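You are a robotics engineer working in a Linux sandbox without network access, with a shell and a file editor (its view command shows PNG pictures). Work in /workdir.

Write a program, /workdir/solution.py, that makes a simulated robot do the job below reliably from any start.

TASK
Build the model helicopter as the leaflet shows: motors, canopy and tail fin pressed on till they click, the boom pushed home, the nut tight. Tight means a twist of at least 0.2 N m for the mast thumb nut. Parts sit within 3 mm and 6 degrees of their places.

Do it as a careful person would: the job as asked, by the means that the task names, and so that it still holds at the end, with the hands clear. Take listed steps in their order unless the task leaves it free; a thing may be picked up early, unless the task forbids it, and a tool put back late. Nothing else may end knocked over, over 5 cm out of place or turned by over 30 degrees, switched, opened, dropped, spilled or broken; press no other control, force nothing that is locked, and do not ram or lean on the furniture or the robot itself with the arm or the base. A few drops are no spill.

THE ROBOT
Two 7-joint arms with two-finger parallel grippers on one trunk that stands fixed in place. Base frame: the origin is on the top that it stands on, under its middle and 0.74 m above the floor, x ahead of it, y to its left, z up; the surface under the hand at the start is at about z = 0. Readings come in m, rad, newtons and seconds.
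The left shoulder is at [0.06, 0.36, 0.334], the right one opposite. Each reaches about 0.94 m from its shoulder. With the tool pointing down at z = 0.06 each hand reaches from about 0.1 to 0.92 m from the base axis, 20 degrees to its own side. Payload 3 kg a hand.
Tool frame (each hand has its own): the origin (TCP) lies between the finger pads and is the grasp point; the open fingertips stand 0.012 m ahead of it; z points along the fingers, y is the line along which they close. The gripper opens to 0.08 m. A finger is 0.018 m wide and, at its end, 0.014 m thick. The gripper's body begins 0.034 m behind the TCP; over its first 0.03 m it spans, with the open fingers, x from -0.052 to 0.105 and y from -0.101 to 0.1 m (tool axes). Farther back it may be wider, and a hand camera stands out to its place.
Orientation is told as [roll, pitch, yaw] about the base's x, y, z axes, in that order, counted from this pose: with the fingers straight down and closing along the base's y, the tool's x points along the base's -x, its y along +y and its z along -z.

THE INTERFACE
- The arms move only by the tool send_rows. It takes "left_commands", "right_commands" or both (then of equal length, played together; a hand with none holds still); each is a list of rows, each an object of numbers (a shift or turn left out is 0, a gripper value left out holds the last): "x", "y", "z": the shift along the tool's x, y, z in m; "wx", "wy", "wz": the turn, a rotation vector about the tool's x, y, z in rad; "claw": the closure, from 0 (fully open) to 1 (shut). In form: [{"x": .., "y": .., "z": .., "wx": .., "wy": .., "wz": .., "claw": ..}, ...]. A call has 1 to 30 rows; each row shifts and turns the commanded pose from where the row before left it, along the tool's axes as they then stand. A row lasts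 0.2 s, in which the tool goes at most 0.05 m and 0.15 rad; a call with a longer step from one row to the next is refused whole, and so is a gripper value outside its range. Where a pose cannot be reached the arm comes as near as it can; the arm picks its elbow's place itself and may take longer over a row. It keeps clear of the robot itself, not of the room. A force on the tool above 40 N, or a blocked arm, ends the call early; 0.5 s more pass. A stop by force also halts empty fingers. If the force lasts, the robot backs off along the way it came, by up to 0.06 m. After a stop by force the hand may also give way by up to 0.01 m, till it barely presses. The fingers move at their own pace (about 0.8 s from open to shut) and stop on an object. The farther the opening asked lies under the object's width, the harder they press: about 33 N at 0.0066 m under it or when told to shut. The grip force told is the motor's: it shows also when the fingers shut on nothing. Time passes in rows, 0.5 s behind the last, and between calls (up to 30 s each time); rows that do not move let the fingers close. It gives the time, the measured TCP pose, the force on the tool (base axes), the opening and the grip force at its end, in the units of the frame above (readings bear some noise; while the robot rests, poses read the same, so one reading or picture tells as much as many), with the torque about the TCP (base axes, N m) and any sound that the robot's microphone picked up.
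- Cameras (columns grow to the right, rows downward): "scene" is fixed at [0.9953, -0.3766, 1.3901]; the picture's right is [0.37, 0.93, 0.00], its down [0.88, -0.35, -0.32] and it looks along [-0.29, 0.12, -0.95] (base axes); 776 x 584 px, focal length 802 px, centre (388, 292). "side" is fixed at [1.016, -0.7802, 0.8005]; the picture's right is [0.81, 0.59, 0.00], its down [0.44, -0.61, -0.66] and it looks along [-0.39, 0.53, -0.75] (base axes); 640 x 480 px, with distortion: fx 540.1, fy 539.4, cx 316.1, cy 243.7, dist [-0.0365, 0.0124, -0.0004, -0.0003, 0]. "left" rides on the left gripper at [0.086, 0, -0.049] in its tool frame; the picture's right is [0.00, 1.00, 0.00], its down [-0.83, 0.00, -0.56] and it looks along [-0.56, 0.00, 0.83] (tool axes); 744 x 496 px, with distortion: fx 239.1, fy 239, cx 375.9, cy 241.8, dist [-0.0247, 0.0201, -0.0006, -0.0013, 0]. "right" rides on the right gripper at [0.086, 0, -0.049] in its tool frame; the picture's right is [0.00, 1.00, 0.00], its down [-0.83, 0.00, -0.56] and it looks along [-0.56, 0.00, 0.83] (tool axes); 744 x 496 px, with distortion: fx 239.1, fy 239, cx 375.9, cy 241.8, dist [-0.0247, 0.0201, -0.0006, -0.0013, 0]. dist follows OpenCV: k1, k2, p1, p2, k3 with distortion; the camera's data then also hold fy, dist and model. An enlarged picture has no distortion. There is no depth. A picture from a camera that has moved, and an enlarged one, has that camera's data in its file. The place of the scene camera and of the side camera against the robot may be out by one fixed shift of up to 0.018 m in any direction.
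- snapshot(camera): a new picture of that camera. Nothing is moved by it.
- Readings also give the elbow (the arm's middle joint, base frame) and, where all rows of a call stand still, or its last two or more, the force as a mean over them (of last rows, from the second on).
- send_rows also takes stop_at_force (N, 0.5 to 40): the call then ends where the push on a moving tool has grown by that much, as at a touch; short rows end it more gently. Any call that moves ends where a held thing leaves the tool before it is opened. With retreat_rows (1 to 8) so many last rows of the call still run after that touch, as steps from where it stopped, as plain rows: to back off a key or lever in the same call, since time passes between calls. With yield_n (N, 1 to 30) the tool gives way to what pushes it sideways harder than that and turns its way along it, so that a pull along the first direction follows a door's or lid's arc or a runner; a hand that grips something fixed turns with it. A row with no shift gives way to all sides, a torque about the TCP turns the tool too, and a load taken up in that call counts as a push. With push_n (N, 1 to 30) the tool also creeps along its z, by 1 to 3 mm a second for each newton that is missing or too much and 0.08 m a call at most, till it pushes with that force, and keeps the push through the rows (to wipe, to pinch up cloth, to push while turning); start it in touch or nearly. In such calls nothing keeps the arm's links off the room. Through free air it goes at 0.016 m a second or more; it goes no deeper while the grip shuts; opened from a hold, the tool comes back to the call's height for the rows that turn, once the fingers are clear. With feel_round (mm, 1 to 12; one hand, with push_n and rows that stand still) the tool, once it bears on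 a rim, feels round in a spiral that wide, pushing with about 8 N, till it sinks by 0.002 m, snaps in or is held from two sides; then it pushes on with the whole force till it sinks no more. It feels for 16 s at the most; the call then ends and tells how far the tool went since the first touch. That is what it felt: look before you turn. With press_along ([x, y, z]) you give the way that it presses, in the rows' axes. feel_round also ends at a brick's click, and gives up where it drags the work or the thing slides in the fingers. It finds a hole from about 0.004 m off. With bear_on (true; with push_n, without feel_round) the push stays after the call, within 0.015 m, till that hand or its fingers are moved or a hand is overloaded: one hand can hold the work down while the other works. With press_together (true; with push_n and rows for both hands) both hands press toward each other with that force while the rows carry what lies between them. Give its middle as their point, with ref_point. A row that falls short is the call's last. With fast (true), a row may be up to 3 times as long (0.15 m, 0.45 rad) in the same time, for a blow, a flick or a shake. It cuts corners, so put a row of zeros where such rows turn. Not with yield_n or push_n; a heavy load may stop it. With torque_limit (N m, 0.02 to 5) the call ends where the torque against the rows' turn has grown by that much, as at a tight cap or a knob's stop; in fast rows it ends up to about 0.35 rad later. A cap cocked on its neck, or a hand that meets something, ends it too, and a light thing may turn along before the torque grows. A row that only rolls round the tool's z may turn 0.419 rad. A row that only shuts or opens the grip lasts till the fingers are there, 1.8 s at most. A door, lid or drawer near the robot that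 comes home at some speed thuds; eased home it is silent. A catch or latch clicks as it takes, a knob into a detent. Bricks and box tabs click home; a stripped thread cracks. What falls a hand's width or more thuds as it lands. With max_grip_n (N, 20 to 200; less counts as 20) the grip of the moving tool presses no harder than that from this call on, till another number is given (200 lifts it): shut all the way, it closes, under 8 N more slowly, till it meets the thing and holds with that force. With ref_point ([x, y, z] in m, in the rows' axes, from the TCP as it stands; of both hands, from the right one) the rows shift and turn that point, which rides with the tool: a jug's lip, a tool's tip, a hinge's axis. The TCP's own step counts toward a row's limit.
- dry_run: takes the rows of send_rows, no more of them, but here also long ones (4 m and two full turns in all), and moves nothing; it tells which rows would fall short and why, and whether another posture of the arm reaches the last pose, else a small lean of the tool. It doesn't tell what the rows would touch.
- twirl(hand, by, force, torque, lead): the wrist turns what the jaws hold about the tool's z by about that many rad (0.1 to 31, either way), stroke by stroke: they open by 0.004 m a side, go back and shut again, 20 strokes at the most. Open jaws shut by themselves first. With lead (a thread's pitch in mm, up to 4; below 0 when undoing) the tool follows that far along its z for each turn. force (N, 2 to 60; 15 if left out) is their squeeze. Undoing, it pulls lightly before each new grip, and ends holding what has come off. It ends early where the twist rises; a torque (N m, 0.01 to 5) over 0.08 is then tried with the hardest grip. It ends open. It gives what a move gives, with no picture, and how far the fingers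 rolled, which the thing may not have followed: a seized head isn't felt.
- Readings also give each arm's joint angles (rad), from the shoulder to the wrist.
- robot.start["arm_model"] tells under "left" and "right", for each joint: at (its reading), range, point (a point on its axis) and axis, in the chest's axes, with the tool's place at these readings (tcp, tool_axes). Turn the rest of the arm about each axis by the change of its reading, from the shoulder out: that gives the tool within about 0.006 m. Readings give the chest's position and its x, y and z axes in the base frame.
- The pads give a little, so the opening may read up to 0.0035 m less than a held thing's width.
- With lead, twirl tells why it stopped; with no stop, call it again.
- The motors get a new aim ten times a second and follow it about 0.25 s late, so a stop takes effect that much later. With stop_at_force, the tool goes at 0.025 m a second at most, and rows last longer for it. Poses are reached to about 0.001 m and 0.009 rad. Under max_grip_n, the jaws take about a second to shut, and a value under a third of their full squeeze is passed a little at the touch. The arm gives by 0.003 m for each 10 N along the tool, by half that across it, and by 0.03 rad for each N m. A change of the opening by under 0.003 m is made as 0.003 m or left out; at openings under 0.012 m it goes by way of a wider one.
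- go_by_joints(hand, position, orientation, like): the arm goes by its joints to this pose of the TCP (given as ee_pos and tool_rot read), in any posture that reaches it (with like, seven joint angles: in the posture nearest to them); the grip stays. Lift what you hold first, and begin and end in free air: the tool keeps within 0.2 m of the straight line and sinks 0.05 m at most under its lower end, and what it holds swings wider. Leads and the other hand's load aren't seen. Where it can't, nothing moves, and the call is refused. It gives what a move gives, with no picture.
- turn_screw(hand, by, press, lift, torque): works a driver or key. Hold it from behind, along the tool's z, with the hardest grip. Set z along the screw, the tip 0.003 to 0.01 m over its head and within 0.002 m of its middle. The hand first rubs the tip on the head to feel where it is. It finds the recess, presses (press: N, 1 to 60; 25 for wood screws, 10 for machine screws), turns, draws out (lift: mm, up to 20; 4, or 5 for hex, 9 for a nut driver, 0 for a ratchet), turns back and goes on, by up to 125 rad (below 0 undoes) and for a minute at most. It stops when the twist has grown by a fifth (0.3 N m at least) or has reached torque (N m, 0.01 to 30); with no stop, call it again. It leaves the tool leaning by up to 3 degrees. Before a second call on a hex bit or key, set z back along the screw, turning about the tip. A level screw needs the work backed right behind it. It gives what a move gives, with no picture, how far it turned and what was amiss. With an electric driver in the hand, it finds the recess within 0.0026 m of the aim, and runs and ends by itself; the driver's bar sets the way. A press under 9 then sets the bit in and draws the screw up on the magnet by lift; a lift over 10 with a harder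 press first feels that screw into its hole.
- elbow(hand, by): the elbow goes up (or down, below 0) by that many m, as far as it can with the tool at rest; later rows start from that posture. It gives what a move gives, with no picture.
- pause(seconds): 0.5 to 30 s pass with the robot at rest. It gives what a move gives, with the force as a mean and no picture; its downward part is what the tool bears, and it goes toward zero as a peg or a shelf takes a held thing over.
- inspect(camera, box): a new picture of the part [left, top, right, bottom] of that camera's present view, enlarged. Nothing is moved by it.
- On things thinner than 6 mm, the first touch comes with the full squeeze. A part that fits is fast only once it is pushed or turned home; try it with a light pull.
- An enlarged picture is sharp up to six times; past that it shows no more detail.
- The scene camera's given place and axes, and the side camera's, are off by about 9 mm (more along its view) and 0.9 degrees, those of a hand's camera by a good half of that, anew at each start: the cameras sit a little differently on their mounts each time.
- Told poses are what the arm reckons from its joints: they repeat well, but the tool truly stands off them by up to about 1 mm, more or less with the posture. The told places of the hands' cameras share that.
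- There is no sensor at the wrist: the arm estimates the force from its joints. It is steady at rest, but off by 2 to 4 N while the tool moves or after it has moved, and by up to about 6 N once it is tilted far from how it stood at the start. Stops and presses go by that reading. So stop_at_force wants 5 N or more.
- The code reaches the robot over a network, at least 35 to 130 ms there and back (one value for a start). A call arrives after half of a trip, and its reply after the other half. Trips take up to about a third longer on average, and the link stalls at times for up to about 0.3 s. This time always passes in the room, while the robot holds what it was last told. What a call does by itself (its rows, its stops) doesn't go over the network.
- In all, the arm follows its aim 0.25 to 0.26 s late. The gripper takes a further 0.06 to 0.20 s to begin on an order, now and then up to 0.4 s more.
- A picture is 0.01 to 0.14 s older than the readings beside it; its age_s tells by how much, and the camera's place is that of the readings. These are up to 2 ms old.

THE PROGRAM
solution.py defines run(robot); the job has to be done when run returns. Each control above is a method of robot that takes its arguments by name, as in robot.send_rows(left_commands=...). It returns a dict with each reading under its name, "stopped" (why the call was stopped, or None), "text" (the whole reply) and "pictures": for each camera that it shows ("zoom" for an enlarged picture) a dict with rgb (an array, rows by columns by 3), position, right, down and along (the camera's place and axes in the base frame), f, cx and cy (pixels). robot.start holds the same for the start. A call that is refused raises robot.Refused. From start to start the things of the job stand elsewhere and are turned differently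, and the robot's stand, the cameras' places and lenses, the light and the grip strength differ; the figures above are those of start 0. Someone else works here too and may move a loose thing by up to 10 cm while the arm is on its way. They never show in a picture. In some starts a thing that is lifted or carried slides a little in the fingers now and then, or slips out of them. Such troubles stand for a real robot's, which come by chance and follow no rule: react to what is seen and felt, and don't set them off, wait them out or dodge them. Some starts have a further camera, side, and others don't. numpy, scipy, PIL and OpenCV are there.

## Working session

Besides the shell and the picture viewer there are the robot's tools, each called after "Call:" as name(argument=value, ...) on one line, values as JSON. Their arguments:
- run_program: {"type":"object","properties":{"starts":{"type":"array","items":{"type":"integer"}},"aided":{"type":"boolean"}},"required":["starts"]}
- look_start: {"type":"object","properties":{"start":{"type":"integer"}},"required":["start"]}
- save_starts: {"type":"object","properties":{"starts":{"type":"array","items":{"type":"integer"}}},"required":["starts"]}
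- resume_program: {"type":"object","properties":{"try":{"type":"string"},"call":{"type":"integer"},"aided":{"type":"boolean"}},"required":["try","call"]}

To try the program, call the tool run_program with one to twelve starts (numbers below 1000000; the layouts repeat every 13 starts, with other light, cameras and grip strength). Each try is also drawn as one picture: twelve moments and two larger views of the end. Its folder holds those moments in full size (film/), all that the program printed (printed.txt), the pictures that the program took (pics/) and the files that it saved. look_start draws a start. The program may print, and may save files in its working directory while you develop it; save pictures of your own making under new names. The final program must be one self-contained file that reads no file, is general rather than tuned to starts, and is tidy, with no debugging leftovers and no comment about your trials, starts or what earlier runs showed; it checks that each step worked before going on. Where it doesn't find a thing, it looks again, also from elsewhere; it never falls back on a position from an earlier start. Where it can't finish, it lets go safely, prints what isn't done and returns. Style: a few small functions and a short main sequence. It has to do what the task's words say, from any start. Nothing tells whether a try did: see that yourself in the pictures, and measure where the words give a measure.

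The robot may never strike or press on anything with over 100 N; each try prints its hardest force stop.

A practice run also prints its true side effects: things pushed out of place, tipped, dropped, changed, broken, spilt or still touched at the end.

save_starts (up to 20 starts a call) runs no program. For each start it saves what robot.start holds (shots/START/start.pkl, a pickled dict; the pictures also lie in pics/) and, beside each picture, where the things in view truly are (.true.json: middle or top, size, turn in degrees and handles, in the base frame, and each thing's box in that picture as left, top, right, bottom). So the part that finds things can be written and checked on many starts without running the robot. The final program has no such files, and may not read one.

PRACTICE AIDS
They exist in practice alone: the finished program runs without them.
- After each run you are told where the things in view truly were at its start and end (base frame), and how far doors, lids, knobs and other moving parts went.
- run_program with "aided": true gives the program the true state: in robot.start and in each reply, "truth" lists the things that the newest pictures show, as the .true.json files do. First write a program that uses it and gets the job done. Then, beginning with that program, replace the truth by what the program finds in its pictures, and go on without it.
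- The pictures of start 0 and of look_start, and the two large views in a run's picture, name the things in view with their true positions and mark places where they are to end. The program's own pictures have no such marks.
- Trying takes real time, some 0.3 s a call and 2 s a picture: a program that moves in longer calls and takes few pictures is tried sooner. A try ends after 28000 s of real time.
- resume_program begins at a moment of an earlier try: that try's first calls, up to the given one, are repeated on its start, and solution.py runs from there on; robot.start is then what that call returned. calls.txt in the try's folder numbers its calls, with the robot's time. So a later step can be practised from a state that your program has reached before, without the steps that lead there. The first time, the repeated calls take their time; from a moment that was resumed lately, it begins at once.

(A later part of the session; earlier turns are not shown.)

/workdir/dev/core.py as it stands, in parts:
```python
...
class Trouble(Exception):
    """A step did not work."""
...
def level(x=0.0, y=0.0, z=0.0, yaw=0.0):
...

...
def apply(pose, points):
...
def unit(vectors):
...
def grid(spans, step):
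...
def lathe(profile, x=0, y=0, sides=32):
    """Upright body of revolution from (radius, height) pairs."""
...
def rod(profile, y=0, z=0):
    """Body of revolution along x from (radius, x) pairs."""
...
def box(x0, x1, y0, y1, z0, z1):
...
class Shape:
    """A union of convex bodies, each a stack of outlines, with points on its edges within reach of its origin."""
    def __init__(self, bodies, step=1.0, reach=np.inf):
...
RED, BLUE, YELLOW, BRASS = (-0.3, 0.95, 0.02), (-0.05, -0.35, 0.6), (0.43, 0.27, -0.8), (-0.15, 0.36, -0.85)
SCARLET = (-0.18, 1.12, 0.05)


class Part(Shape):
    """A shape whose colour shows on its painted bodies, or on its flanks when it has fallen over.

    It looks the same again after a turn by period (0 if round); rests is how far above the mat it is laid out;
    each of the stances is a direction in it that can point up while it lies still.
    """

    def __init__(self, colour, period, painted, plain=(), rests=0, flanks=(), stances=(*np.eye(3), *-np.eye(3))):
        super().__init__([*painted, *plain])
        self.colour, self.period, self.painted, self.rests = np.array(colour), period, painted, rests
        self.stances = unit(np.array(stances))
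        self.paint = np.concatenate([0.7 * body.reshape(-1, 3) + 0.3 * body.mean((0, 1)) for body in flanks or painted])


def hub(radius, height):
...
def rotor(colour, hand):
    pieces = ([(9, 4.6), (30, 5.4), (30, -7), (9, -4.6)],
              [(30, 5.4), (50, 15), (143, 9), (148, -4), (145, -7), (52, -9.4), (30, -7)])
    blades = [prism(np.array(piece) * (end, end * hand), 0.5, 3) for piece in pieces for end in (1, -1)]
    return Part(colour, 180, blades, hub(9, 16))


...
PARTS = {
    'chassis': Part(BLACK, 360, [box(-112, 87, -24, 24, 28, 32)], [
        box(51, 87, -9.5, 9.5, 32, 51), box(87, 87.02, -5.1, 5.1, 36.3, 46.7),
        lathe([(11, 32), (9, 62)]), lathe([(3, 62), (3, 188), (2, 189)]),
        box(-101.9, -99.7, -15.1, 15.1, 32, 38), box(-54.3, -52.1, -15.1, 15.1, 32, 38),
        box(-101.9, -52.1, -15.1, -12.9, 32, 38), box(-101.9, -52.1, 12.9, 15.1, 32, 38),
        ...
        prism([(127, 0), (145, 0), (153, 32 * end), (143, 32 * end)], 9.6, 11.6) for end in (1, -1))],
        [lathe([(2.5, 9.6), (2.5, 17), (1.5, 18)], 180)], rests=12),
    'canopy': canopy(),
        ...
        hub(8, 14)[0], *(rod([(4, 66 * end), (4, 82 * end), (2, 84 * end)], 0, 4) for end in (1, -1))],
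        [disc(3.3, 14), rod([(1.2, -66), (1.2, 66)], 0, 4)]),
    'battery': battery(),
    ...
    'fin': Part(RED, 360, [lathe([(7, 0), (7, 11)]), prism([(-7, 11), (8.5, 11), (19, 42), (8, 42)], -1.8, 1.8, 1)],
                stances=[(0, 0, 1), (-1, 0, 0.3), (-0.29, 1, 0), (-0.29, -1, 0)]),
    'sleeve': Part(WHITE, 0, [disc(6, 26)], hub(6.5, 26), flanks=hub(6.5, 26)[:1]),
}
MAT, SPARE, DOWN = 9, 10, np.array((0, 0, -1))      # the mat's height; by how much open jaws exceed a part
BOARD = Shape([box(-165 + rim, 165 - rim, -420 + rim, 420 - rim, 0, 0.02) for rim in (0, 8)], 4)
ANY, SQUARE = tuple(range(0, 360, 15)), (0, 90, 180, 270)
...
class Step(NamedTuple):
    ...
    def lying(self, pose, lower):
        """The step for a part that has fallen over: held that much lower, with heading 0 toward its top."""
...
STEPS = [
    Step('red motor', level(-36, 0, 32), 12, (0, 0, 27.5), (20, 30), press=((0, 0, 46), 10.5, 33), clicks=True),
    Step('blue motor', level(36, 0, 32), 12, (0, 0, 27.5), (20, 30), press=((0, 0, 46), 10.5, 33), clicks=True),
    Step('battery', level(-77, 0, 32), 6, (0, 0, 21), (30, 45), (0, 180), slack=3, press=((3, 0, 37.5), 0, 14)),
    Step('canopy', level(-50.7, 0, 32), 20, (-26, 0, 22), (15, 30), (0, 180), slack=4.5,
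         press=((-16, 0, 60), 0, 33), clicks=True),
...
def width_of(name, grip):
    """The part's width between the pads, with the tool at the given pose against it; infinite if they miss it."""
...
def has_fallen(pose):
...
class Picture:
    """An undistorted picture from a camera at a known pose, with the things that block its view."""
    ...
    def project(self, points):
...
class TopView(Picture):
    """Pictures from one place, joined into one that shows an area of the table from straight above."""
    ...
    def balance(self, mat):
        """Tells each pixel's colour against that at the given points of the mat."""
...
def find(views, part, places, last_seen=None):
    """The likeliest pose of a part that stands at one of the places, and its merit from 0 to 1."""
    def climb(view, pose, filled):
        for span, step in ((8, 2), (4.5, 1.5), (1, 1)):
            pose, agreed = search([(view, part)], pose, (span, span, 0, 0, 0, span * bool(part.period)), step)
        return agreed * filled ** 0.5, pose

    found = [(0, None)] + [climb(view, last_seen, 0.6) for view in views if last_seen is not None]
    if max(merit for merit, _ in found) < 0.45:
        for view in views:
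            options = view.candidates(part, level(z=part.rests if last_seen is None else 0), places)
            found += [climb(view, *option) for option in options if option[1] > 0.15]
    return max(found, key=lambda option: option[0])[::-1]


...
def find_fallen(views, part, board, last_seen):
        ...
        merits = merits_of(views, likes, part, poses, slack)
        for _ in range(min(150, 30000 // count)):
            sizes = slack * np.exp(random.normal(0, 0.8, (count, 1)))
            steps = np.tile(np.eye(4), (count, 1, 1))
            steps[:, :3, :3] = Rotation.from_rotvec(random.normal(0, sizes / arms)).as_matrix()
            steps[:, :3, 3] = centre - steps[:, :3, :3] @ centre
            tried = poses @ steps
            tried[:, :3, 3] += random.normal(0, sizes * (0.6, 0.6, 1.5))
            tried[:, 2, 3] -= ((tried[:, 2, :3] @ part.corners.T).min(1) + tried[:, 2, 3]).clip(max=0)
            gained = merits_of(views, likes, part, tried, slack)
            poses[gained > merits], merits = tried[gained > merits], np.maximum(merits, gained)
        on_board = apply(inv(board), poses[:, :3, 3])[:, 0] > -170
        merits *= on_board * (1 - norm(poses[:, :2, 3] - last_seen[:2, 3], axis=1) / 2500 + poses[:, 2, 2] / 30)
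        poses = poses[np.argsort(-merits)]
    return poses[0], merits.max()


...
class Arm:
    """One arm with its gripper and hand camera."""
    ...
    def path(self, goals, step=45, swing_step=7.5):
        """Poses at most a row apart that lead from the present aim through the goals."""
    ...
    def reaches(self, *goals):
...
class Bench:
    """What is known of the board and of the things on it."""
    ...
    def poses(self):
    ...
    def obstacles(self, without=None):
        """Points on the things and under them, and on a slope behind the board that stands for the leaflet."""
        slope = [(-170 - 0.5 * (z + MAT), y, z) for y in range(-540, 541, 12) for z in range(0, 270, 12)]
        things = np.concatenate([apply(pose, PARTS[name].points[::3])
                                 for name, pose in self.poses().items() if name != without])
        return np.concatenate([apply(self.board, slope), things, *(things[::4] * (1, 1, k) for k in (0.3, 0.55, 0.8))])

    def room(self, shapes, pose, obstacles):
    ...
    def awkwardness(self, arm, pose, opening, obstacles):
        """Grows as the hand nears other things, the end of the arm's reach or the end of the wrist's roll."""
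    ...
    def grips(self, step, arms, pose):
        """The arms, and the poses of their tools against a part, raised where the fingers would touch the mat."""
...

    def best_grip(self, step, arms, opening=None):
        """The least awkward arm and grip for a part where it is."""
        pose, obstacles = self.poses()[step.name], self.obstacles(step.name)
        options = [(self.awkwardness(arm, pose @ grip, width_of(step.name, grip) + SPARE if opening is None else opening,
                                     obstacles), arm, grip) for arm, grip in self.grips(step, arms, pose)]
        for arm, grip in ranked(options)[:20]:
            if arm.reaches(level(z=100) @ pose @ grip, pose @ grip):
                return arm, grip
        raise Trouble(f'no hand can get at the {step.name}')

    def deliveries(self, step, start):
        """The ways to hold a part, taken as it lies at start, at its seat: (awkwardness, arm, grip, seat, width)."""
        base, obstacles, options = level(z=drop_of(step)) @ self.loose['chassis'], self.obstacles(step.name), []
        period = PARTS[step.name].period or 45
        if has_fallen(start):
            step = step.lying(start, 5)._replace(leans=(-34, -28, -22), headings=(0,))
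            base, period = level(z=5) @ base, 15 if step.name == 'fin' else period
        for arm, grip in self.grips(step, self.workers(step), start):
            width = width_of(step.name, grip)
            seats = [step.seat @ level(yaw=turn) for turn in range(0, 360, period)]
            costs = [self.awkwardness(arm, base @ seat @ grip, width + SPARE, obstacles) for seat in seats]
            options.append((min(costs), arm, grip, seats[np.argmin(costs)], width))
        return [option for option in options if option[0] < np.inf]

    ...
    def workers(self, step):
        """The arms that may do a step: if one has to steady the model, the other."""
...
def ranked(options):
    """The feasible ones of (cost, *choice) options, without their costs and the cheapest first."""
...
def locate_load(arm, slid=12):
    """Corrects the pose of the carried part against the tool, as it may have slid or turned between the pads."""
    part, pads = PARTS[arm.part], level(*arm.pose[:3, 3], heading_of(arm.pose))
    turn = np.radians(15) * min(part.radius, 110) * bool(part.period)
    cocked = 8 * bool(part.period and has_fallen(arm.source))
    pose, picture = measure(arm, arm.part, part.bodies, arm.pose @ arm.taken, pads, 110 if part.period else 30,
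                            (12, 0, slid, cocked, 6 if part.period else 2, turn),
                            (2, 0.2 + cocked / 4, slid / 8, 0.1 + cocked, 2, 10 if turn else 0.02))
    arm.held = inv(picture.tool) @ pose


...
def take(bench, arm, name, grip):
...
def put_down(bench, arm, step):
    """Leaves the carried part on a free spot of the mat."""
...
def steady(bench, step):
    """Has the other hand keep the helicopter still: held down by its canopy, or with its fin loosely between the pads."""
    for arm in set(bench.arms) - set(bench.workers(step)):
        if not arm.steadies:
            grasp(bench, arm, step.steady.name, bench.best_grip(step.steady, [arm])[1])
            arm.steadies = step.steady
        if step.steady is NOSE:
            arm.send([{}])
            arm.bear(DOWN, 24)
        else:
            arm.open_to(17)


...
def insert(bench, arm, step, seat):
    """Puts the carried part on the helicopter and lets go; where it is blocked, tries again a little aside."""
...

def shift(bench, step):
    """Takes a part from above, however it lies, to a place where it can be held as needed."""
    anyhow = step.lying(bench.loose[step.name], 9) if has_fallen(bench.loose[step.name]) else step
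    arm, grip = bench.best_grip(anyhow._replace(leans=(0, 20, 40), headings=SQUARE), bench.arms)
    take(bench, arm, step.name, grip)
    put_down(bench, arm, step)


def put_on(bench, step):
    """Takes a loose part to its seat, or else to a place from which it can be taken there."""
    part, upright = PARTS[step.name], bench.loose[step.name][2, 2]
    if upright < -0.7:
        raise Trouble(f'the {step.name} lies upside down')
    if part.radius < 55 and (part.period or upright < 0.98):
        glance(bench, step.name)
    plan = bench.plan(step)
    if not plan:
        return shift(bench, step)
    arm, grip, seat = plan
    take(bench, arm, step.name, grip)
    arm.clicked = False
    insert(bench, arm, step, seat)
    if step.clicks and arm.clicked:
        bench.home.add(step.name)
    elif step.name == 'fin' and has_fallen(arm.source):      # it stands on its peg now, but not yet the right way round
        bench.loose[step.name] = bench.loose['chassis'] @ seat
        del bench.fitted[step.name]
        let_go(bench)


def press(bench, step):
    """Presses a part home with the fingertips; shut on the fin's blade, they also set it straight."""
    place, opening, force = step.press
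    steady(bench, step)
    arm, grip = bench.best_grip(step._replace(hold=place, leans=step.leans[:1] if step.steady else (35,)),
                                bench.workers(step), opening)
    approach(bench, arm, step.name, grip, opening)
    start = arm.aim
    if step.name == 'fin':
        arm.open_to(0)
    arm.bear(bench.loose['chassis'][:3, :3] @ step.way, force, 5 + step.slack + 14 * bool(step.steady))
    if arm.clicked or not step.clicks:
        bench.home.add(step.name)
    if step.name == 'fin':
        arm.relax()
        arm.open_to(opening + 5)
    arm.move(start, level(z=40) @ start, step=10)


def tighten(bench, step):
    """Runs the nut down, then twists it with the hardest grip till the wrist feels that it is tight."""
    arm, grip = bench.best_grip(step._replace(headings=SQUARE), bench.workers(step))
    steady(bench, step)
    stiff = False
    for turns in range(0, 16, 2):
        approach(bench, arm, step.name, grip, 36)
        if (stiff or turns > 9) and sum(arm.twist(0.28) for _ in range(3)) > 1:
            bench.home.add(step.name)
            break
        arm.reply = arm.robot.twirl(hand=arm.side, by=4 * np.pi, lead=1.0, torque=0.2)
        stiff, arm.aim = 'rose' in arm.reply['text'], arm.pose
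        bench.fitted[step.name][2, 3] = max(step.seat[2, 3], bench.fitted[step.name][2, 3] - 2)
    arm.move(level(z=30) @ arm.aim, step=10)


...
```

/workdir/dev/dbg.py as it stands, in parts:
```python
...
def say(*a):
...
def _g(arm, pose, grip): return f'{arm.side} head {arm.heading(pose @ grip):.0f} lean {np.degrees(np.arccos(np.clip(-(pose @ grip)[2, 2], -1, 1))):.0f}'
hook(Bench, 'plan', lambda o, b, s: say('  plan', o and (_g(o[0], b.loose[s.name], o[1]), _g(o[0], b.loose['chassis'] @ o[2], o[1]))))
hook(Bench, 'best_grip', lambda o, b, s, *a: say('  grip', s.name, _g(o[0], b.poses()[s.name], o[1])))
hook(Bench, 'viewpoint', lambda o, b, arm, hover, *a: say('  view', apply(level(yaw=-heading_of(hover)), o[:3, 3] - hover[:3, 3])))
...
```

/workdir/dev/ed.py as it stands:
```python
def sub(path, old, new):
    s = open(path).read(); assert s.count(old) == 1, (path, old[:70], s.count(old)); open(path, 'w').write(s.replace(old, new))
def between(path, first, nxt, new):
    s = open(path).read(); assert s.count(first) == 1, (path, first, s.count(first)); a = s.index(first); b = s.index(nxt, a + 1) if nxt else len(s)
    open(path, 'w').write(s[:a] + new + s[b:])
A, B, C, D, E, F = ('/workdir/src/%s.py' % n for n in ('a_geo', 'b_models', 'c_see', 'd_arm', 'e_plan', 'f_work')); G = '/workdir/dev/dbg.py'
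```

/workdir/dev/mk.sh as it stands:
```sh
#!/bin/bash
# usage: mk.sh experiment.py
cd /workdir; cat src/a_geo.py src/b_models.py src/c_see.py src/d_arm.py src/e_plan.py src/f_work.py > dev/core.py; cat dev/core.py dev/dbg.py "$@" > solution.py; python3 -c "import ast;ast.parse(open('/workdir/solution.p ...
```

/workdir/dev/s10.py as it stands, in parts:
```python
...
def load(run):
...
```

View /workdir/runs/028_start300/film.png

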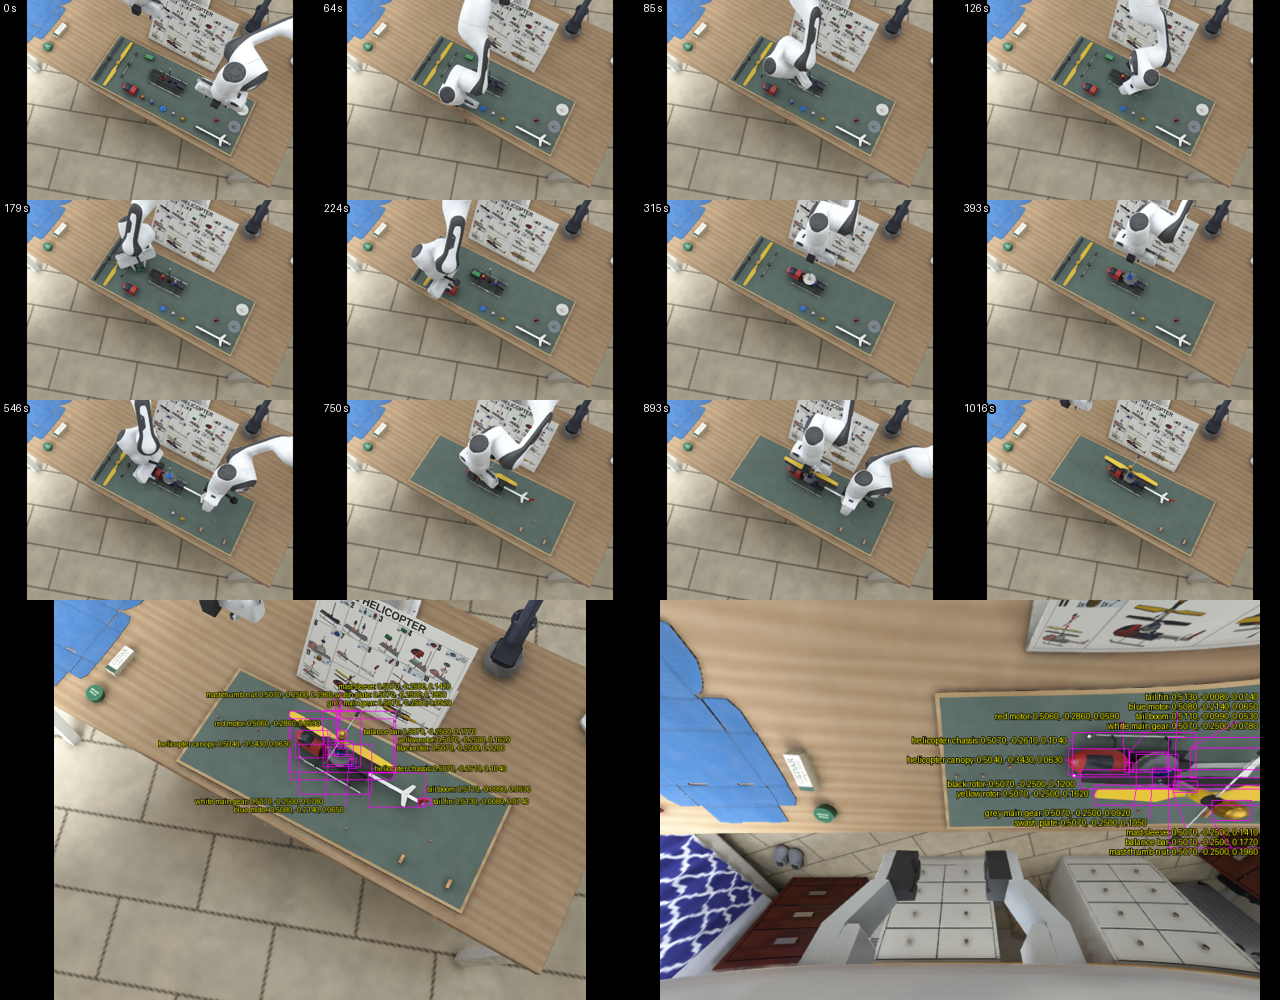

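```bash
cd /workdir; cat > dev/s12.py <<'E'
import sys,pickle,glob,numpy as np,cv2
sys.path.insert(0,'/workdir/dev'); from core import *
def views_of(S):
    out=[]
    for png,f,c,pose,un in S['views']:
        v=TopView.__new__(TopView); Picture.__init__(v,dict(rgb=cv2.imdecode(png,1).astype(np.float32),f=f,cx=c[0],cy=c[1]),pose)
        v.balance(apply(S['state']['board'],grid((150,400,0),10)))
        v.unclaimed=np.unpackbits(un)[:v.unclaimed.size].reshape(v.unclaimed.shape); out.append(v)
    return out
if __name__=='__main__':
    ims=[]
    for r,f in (('029_start503','seek_466'),('029_start502','seek_769'),('029_start504','seek_296')):
        S=pickle.load(open(f'/workdir/runs/{r}/{f}.pkl','rb')); v=views_of(S)[1]
        st=sorted((pickle.load(open(g,'rb')) for g in glob.glob(f'/workdir/runs/{r}/state_*.pkl')),key=lambda s:s[0])[0][1]
        im=v.rgb.clip(0,255).astype(np.uint8).copy()
        for n in ('fin','boom','nut','sleeve'):
            u=v.project(st['loose'][n][:3,3]*(1,1,0)+(0,0,MAT)); cv2.circle(im,tuple(np.int32(u)),14,(255,0,255),1)
        ims.append(cv2.resize(im[100:850],None,fx=.6,fy=.6,interpolation=cv2.INTER_AREA))
        print(r,{n:np.round(apply(inv(st['board']),st['loose'][n][:3,3])) for n in ('fin','boom')})
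    cv2.imwrite('/workdir/m.png',np.vstack(ims)[...,::-1])
E
export OMP_NUM_THREADS=1 OPENBLAS_NUM_THREADS=1; python3 dev/s12.py
```

```text
029_start503 {'fin': array([ 36., 276.,   0.]), 'boom': array([115., 200.,  12.])}
029_start502 {'fin': array([ 36., 276.,   0.]), 'boom': array([115., 202.,  12.])}
029_start504 {'fin': array([ 35., 275.,   0.]), 'boom': array([115., 200.,  12.])}
```

View /workdir/m.png

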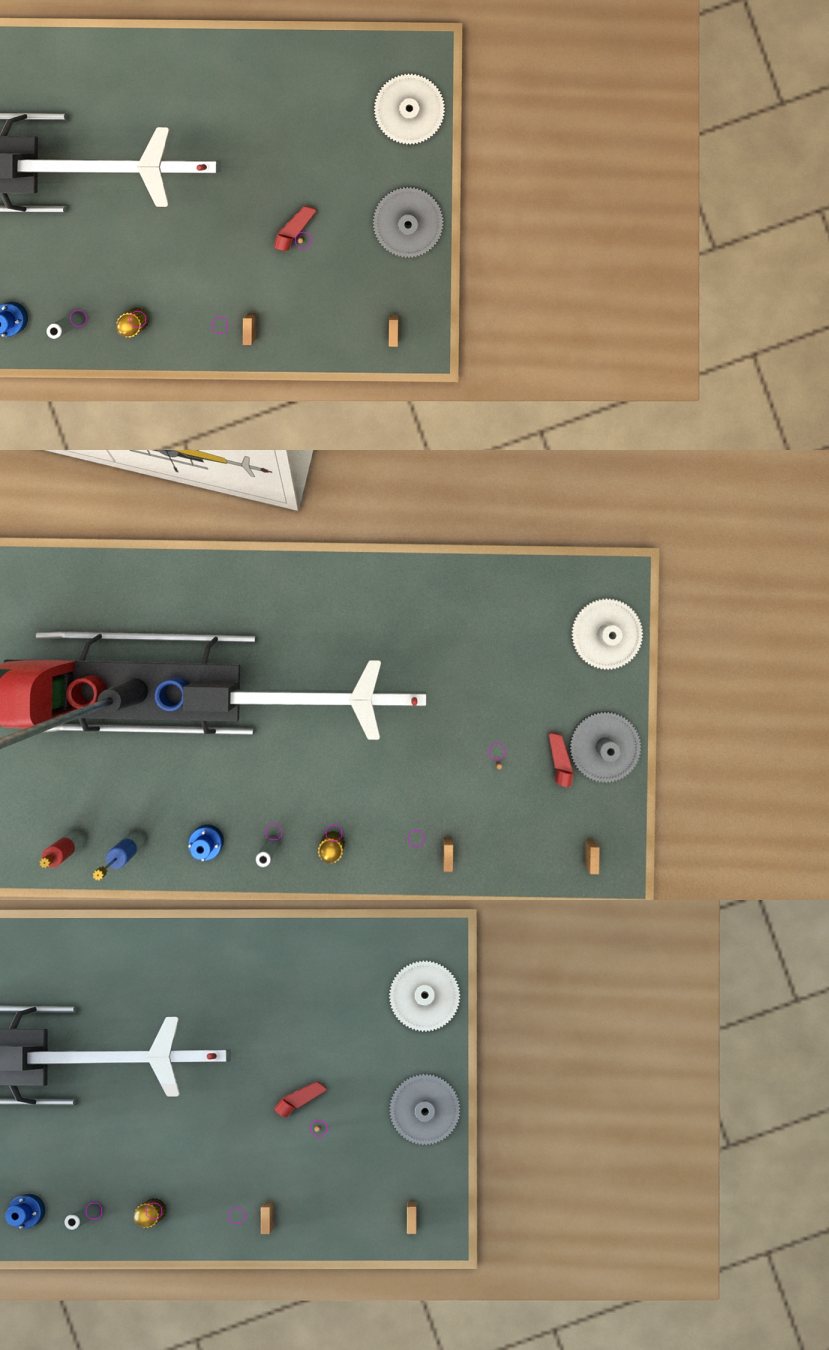

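```bash
cd /workdir; sed -n 1,80p dev/s8.py; cat > dev/s13.py <<'E'
import sys,pickle,glob,numpy as np,cv2
sys.path.insert(0,'/workdir/dev'); from core import *
np.set_printoptions(suppress=True,precision=1,linewidth=200)
def bench(path):
    st=pickle.load(open(path,'rb'))[1]; b=Bench.__new__(Bench); b.__dict__.update({k:v for k,v in st.items() if k!='arms'},arms=[])
    for side,a in zip(('left','right'),st['arms']):
        arm=Arm.__new__(Arm); arm.__dict__.update(a,side=side,least_heading=-75 if side=='left' else 25); b.arms.append(arm)
    return b
for p in ('029_start504/state_296','029_start503/state_466','029_start502/state_769','029_start505/state_702'):
    b=bench(f'/workdir/runs/{p}.pkl'); fin=[s for s in STEPS if s.name=='fin'][0]; pose=b.loose['fin']; obs=b.obstacles('fin')
    for n in ('white gear','grey gear'): b.loose.pop(n)
    obs=b.obstacles('fin')
    print(p)
    for head in (-30,-15,0,15,30,150,165,180,195,210):
        row=[]
        for lean in (-40,-20,0,20,40,55):
            s=fin.lying(pose,9)._replace(leans=(lean,),headings=(head,))
            c=[b.awkwardness(arm,pose@g,width_of('fin',g)+SPARE,obs) for arm,g in b.grips(s,b.arms,pose)]
            row.append(min(c+[np.inf]))
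        print(head,np.array(row))
E
export OMP_NUM_THREADS=1 OPENBLAS_NUM_THREADS=1; python3 dev/s13.py
```

```text
# offline: the whole sequence with an ideal robot; usage s8.py K [lying]
import sys, time, pickle
argv = sys.argv[1:]
exec(open('solution.py').read())
class Fake:
    class Refused(Exception): pass
    def __init__(s, k):
        s.start = pickle.load(open(f'shots/{k}/start.pkl', 'rb')); s.r = {a: b for a, b in s.start.items() if a != 'pictures'}; s.r.update(stopped=None, text='heard: snap rose', clock=0); s.T = {}; s.rows = 0
    def dry_run(s, **k): return dict(text='every row is in reach')
    def twirl(s, **k): return dict(s.r)
    def send_rows(s, left_commands=None, right_commands=None, **o):
        side, rows = ('left', left_commands) if left_commands else ('right', right_commands); arm = s.b.arms[side == 'right']
        T = frame(1000 * np.array(s.r[side + '_ee_pos'])); T[:3, :3] = Rotation.from_euler('xyz', s.r[side + '_tool_rot']).as_matrix() * (-1, 1, -1)
        for r in rows:
            v = np.array([r.get(a, 0) for a in ('x', 'y', 'z', 'wx', 'wy', 'wz')]); assert norm(v[:3]) <= .05 and norm(v[3:]) <= .15, v
            T = T @ frame(v[:3] * 1000, np.degrees(v[3:]))
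            if 'claw' in r: s.r[side + '_opening'] = .08 * (1 - r['claw']) if r['claw'] < 1 else s.width / 1000
            if arm.part and s.trace is not None: s.trace.append(T[:3, 3])
        s.rows += len(rows); s.r[side + '_ee_pos'] = T[:3, 3] / 1000; s.r[side + '_tool_rot'] = Rotation.from_matrix(T[:3, :3] * (-1, 1, -1)).as_euler('xyz')
        return dict(s.r, stopped='torque' if 'torque_limit' in o else None)
def measure(arm, what, bodies, pose, *a):
    class P: tool = arm.pose
    return pose, P
_grasp = grasp
def grasp(bench, arm, name, grip): bench.arms[0].robot.width = width_of(name, grip) - 1; _grasp(bench, arm, name, grip)
def bench_of(k):
    S = pickle.load(open(f'runs/020_start{k}/S.pkl', 'rb')); f = Fake(k); b = f.b = Bench(f); f.trace = None; f.width = 0
    for arm in b.arms:
        arm.overview = lambda x, y, a=arm: TopView([Picture(d, p) for d, p, _ in S['tiles'][a.side]], (x - 250, y - 380), (500, 760))
        arm.bear = lambda *a, arm=arm: setattr(arm, 'clicked', True)
    b.survey(0); return b
if __name__ == '__main__':
    quiet = say; say = lambda *a: a[0].startswith(('  plan', '  grip', '  spot', 'TROUBLE')) and print(*a)
    t = time.time(); b = bench_of(argv[0]); f = b.arms[0].robot; print('survey %.0fs' % (time.time() - t)); NOW['calls'] = 'x'
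    rng = np.random.default_rng(0)
    for st in STEPS:
        if len(argv) > 1 and PARTS[st.name].radius < 55 and st.name not in ('swash plate', 'white gear', 'grey gear') and (len(argv) < 3 or st.name in argv[2:]):
            keep = dict(b.loose), dict(b.fitted), set(b.home); res = []; loud, say = say, lambda *a: None
            for n in range(int(argv[1])):
                p = PARTS[st.name]; obs = cKDTree(b.obstacles(st.name)[:, :2])
                while True:
                    T = at_rest(p, b.board @ level(*rng.uniform((-100, -200), (140, 200)), 0, rng.uniform(0, 360)) @ frame(turn=[(90, 0, 0), (-90, 0, 0), (0, 80, 0)][n % (3 if st.name == 'fin' else 2)] if p.period else (0, -90, 0)))
                    if obs.query(apply(T, p.points[::9])[:, :2])[0].min() > 6: break
                b.loose[st.name] = T; t = time.time(); direct = bool(b.plan(st))
                try: fit(b, st); res.append('D' if direct else 'R')
                except Trouble as e: res.append('x:' + str(e)[:14])
                for a in b.arms: a.part = a.steadies = None
                b.loose, b.fitted, b.home = dict(keep[0]), dict(keep[1]), set(keep[2])
            say = loud; print(st.name, res, flush=True)
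        t = time.time(); f.rows = 0; f.trace = []; print('==', st.name); fit(b, st)
        if len(argv) == 1: print('   %.1fs rows %d' % (time.time() - t, f.rows), ' '.join('%.0f' % p[2] for p in f.trace[3:60]))
029_start504/state_296
-30 [inf 1.5 4.  inf inf inf]
-15 [inf  4. inf inf inf inf]
0 [inf inf inf inf inf inf]
15 [inf inf inf inf inf inf]
30 [inf inf inf inf inf inf]
150 [inf inf 4.5 3.4 5.8 inf]
165 [inf inf inf 6.  4.7 inf]
180 [inf inf inf inf inf inf]
195 [inf inf inf inf inf inf]
210 [inf inf inf inf inf inf]
029_start503/state_466
-30 [inf inf inf inf inf inf]
-15 [inf inf inf inf inf inf]
0 [inf inf inf 3.3 5.4 inf]
15 [inf inf 2.1 1.7 4.3 inf]
30 [inf inf inf inf inf inf]
150 [inf inf inf inf 6.6 inf]
165 [inf inf inf inf inf inf]
180 [inf 4.6 inf inf inf inf]
195 [inf 2.6 2.9 inf inf inf]
210 [inf inf inf inf inf inf]
029_start502/state_769
-30 [inf inf inf inf inf inf]
-15 [inf 0.7 1.  1.2 3.7 inf]
0 [inf 0.6 1.  1.3 4.3 inf]
15 [inf 0.7 1.  1.3 4.2 inf]
30 [inf 0.7 1.  1.2 3.7 inf]
150 [inf inf inf inf 5.6 inf]
165 [inf 3.9 3.8 3.7 4.2 inf]
180 [inf 3.2 3.  2.7 3.  inf]
195 [inf 2.7 2.4 2.  2.3 inf]
210 [inf 2.2 1.9 1.5 1.7 inf]
029_start505/state_702
-30 [inf 1.2 2.7 inf inf inf]
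-15 [inf 3.1 inf inf inf inf]
0 [inf inf inf inf inf inf]
15 [inf inf 3.4 3.6 6.1 inf]
30 [inf inf inf inf inf inf]
150 [inf inf 3.5 3.3 5.9 inf]
165 [inf inf inf 5.1 4.1 inf]
180 [inf inf inf inf inf inf]
195 [inf 4.8 4.5 inf inf inf]
210 [inf inf inf inf inf inf]
```

```bash
cd /workdir; cp -r src old/src_029; python3 - <<'E'
exec(open('/workdir/dev/ed.py').read())
sub(C, """            tried[:, 2, 3] -= ((tried[:, 2, :3] @ part.corners.T).min(1) + tried[:, 2, 3]).clip(max=0)
""", """            ground = (MAT - 1) * (np.abs(apply(inv(board), tried[:, :3, 3])[:, :2]) < BOARD.corners[:, :2].max(0)).all(1)
            tried[:, 2, 3] = np.maximum(tried[:, 2, 3], ground - (tried[:, 2, :3] @ part.corners.T).min(1))
""")
sub(F, """    turn = np.radians(15) * min(part.radius, 110) * bool(part.period)
    cocked = 8 * bool(part.period and has_fallen(arm.source))
""", """    cocked = 8 * bool(part.period and has_fallen(arm.source))
    turn = np.radians(30 if cocked else 15) * min(part.radius, 110) * bool(part.period)
""")
between(F, "def shift(bench, step):", "def put_on(", '''def shift(bench, step):
    """Takes a part from above, however it lies, to a place where it can be held as needed."""
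    pose = bench.loose[step.name]
    holds = [step.lying(pose, lower) for lower in (9, -8)] if has_fallen(pose) else [step]
    choices = [hold._replace(leans=(0, 20, 40), headings=headings) for hold in holds for headings in (SQUARE, ANY)]
    arm, grip = bench.best_grip(choices, bench.arms)
    take(bench, arm, step.name, grip)
    put_down(bench, arm, step)


''')
between(E, "    def best_grip(self", "    def deliveries(", '''    def best_grip(self, choices, arms, opening=None):
        """The least awkward arm and grip for a part where it is, by the first of the steps that allows one."""
        name = choices[0].name
        pose, obstacles = self.poses()[name], self.obstacles(name)
        for step in choices:
            options = [(self.awkwardness(arm, pose @ grip, width_of(name, grip) + SPARE if opening is None else opening,
                                         obstacles), arm, grip) for arm, grip in self.grips(step, arms, pose)]
            for arm, grip in ranked(options)[:20]:
                if arm.reaches(level(z=100) @ pose @ grip, pose @ grip):
                    return arm, grip
        raise Trouble(f'no hand can get at the {name}')

''')
sub(F, "bench.best_grip(step.steady, [arm])", "bench.best_grip([step.steady], [arm])")
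sub(F, """    arm, grip = bench.best_grip(step._replace(hold=place, leans=step.leans[:1] if step.steady else (35,)),
""", """    arm, grip = bench.best_grip([step._replace(hold=place, leans=step.leans[:1] if step.steady else (35,))],
""")
sub(F, "bench.best_grip(step._replace(headings=SQUARE), bench.workers(step))", "bench.best_grip([step._replace(headings=SQUARE)], bench.workers(step))")
sub(G, "say('  grip', s.name, _g(o[0], b.poses()[s.name], o[1]))", "say('  grip', s[0].name, _g(o[0], b.poses()[s[0].name], o[1]))")
E
grep -n "pegs" src/*.py dev/dbg.py; grep -n "best_grip" dev/z1.py dev/y3.py
python3 - <<'E'
import cv2,glob
f=sorted(glob.glob('/workdir/runs/028_start300/film/*'))[-1]; im=cv2.imread(f); print(im.shape)
h,w=im.shape[:2]; cv2.imwrite('/workdir/m.png',cv2.resize(im[int(h*.15):int(h*.85),int(w*.2):int(w*.88)],None,fx=2.4,fy=2.4,interpolation=cv2.INTER_CUBIC))
E
```

```text
src/e_plan.py:15:        self.board = self.pegs = None
src/e_plan.py:60:        if self.pegs is None:
src/e_plan.py:61:            self.pegs = np.concatenate([apply(self.loose[name], part.points[::20]) for name, part in PARTS.items()])
src/e_plan.py:170:        taken = cKDTree(np.r_[obstacles, self.pegs, apply(self.board, BOARD.points)][:, :2])
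src/f_work.py:309:            if attempt or bench.pegs is None:
dev/dbg.py:70:def state_of(b): return dict(loose=dict(b.loose), lost=dict(b.lost), fitted=dict(b.fitted), home=set(b.home), board=b.board, pegs=b.pegs, arms=[dict(mount=a.mount, correction=a.correction, aim=a.aim, shoulder=a.shoulder, lens={k: v for k, v in a.lens.items() if k in ('f', 'cx', 'cy')}) for a in b.arms])
dev/z1.py:15:        arm, grip = b.best_grip(fin, b.arms[:1]); say('TRIAL', k, ['side+', 'side-', 'edge', 'blade'][kind])
(400, 640, 3)
```

View /workdir/m.png

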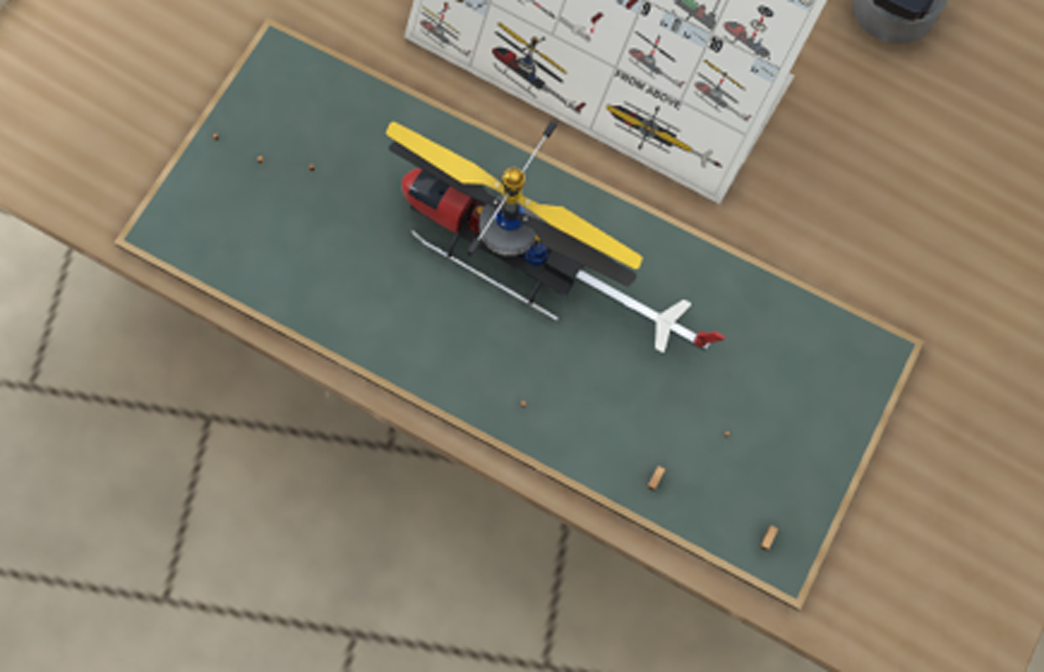

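```bash
cd /workdir; python3 - <<'E'
exec(open('/workdir/dev/ed.py').read())
sub(B, """    It looks the same again after a turn by period (0 if round); rests is how far above the mat it is laid out;
""", """    It looks the same again after a turn by period (0 if round); stand is what it is laid out on;
""")
sub(B, "plain=(), rests=0, flanks=()", "plain=(), stand=(), flanks=()")
sub(B, """        self.colour, self.period, self.painted, self.rests = np.array(colour), period, painted, rests
        self.stances = unit(np.array(stances))
""", """        self.colour, self.period, self.painted, self.stances = np.array(colour), period, painted, unit(np.array(stances))
        self.stand = Shape(stand, 3).points if stand else np.zeros((0, 3))
""")
sub(B, "SCARLET = (-0.18, 1.12, 0.05)\n", "SCARLET = (-0.18, 1.12, 0.05)\nPEG = [lathe([(2.5, 0), (2.5, 8)], sides=12)]\n")
sub(B, "blades, hub(9, 16))", "blades, hub(9, 16), PEG)")
sub(B, "180)], rests=12),", "180)], [box(x - 4, x + 4, -13, 13, -12, 0) for x in (26, 157)]),")
sub(B, "rod([(1.2, -66), (1.2, 66)], 0, 4)]),", "rod([(1.2, -66), (1.2, 66)], 0, 4)], PEG),")
sub(B, "                stances=[(0, 0, 1)", "                stand=PEG, stances=[(0, 0, 1)")
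sub(B, "hub(6.5, 26), flanks=", "hub(6.5, 26), PEG, flanks=")
sub(C, "level(z=part.rests if last_seen is None else 0)", "level(z=-part.stand[:, 2].min(initial=0) * (last_seen is None))")
sub(E, "self.board = self.pegs = None", "self.board = self.stands = None")
sub(E, """        if self.pegs is None:
            self.pegs = np.concatenate([apply(self.loose[name], part.points[::20]) for name, part in PARTS.items()])
""", """        if self.stands is None:
            self.stands = np.concatenate([apply(self.loose[name], part.stand) for name, part in PARTS.items()])
""")
sub(E, """        return np.concatenate([apply(self.board, slope), things, *(things[::4] * (1, 1, k) for k in (0.3, 0.55, 0.8))])
""", """        under = [things[::4] * (1, 1, share) for share in (0.3, 0.55, 0.8)]
        return np.concatenate([apply(self.board, slope), self.stands, things, *under])
""")
sub(E, "np.r_[obstacles, self.pegs, apply(self.board, BOARD.points)]", "np.r_[obstacles, apply(self.board, BOARD.points)]")
sub(F, "bench.pegs is None", "bench.stands is None")
sub(G, "pegs=b.pegs", "stands=b.stands")
sub('/workdir/dev/z1.py', "b.best_grip(fin,", "b.best_grip([fin],")
E
dev/mk.sh; export OMP_NUM_THREADS=1 OPENBLAS_NUM_THREADS=1; (python3 dev/s8.py 0 > /tmp/o0.txt 2>&1 &  python3 dev/s8.py 3 > /tmp/o3.txt 2>&1; wait); grep -v "^   [0-9]" /tmp/o0.txt | cut -c1-150; grep -A7 "== battery" /tmp/o3.txt | cut -c1-150;  grep -c TROUBLE /tmp/o3.txt; tail -3 /tmp/o3.txt; grep -h "spot" runs/028_*/log.txt
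```

```text
survey 32s
== red motor
  plan ('right head 180 lean 20', 'right head 135 lean 20')
== blue motor
  plan ('right head 105 lean 20', 'right head 240 lean 20')
== battery
  plan None
  grip battery right head 184 lean 20
  spot [ 503.32 -442.27    9.09] 49.478951748950756
  plan ('right head 49 lean 30', 'right head 90 lean 30')
  grip battery right head 90 lean 35
== canopy
  plan ('right head 89 lean 30', 'right head 90 lean 30')
== white gear
  plan ('right head 135 lean 42', 'right head 135 lean 42')
== grey gear
  plan ('right head 75 lean 42', 'right head 120 lean 42')
== swash plate
  plan ('right head 106 lean 42', 'right head 105 lean 42')
== boom
  plan ('left head 90 lean 0', 'left head 90 lean 1')
  grip canopy right head 90 lean 42
  grip boom left head 90 lean 1
== fin
  plan ('left head 93 lean 0', 'left head 90 lean 1')
  grip canopy right head 90 lean 42
== black rotor
  plan ('right head 45 lean 42', 'right head 135 lean 42')
== sleeve
  plan ('right head 105 lean 42', 'right head 105 lean 42')
== yellow rotor
  plan ('right head 180 lean 42', 'right head 90 lean 42')
== balance bar
  plan ('right head 135 lean 42', 'right head 135 lean 42')
== nut
  plan ('right head 165 lean 0', 'right head 165 lean 0')
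  grip fin left head 90 lean 1
  grip nut right head 180 lean 0
== battery
  plan None
  grip battery right head 183 lean 20
  spot [ 589.   -380.74    8.93] 93.36775169554681
  plan ('right head 93 lean 30', 'right head 90 lean 30')
  grip battery right head 90 lean 35
   3.5s rows 153 60 60 60 60 60 60 60 60 70 67 65 63 60 58 55 53 50 48 45 43 40 38 35 33 30 28 40 50 60 60 60 84 84 84 90 92 92 92 80 80 71 70 69 68 6
== canopy
0
  grip fin left head 90 lean 1
  grip nut right head 180 lean 0
   1.5s rows 221 64 88 112 136 160 160 160 172 208 208 208 208 208 233 223 223 235 235 235 223 214 213 212 211 210 209 208 207 206 204 202 199
 120  161s   spot [ 518.5  -429.18    8.76] 50.8238743495515
 127  162s   spot [ 566.77 -383.01    9.03] 50.05768344159659
 131  160s   spot [ 558.96 -379.71    9.04] 49.65070077239265
 120  159s   spot [ 562.68 -385.03    9.08] 51.17751060145573
 123  161s   spot [ 567.89 -376.77    9.01] 50.56718529805268
 117  154s   spot [ 510.67 -430.25    9.06] 49.1627073577239
 120  152s   spot [ 508.18 -441.78    8.98] 49.3765026408463
 124  171s   spot [ 603.95 -200.68    9.04] 93.54350101437427
 589  774s   spot [665.2   99.07   9.01] 179.87556847035432
 162  207s   spot [ 513.4  -425.79    9.05] 47.107598681649485
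 118  157s   spot [ 537.76 -429.95    8.95] 94.09988544271543
 386  530s   spot [509.17  80.14   8.93] 135.11624890338956
 435  608s   spot [509.08  50.13  27.93] 93.07756346269137
 480  682s   spot [509.08  50.13  27.93] 93.07756351858752
 527  758s   spot [509.08  50.13  27.93] 93.07756345456528
 572  830s   spot [509.17  80.13  27.93] 93.0775634589866
 657  968s   spot [598.92 -10.11  15.93] -93.25218871068512
 707 1060s   spot [ 567.76 -430.03    8.92] 136.80613297621528
```

```bash
cd /workdir; rm -f state_*.pkl; dev/mk.sh; cp -r src old/src_030; awk 'length>125' dev/core.py | wc -l; python3 -m pyflakes dev/core.py 2>&1 | head
```

```text
0
python3.13: No module named pyflakes
```

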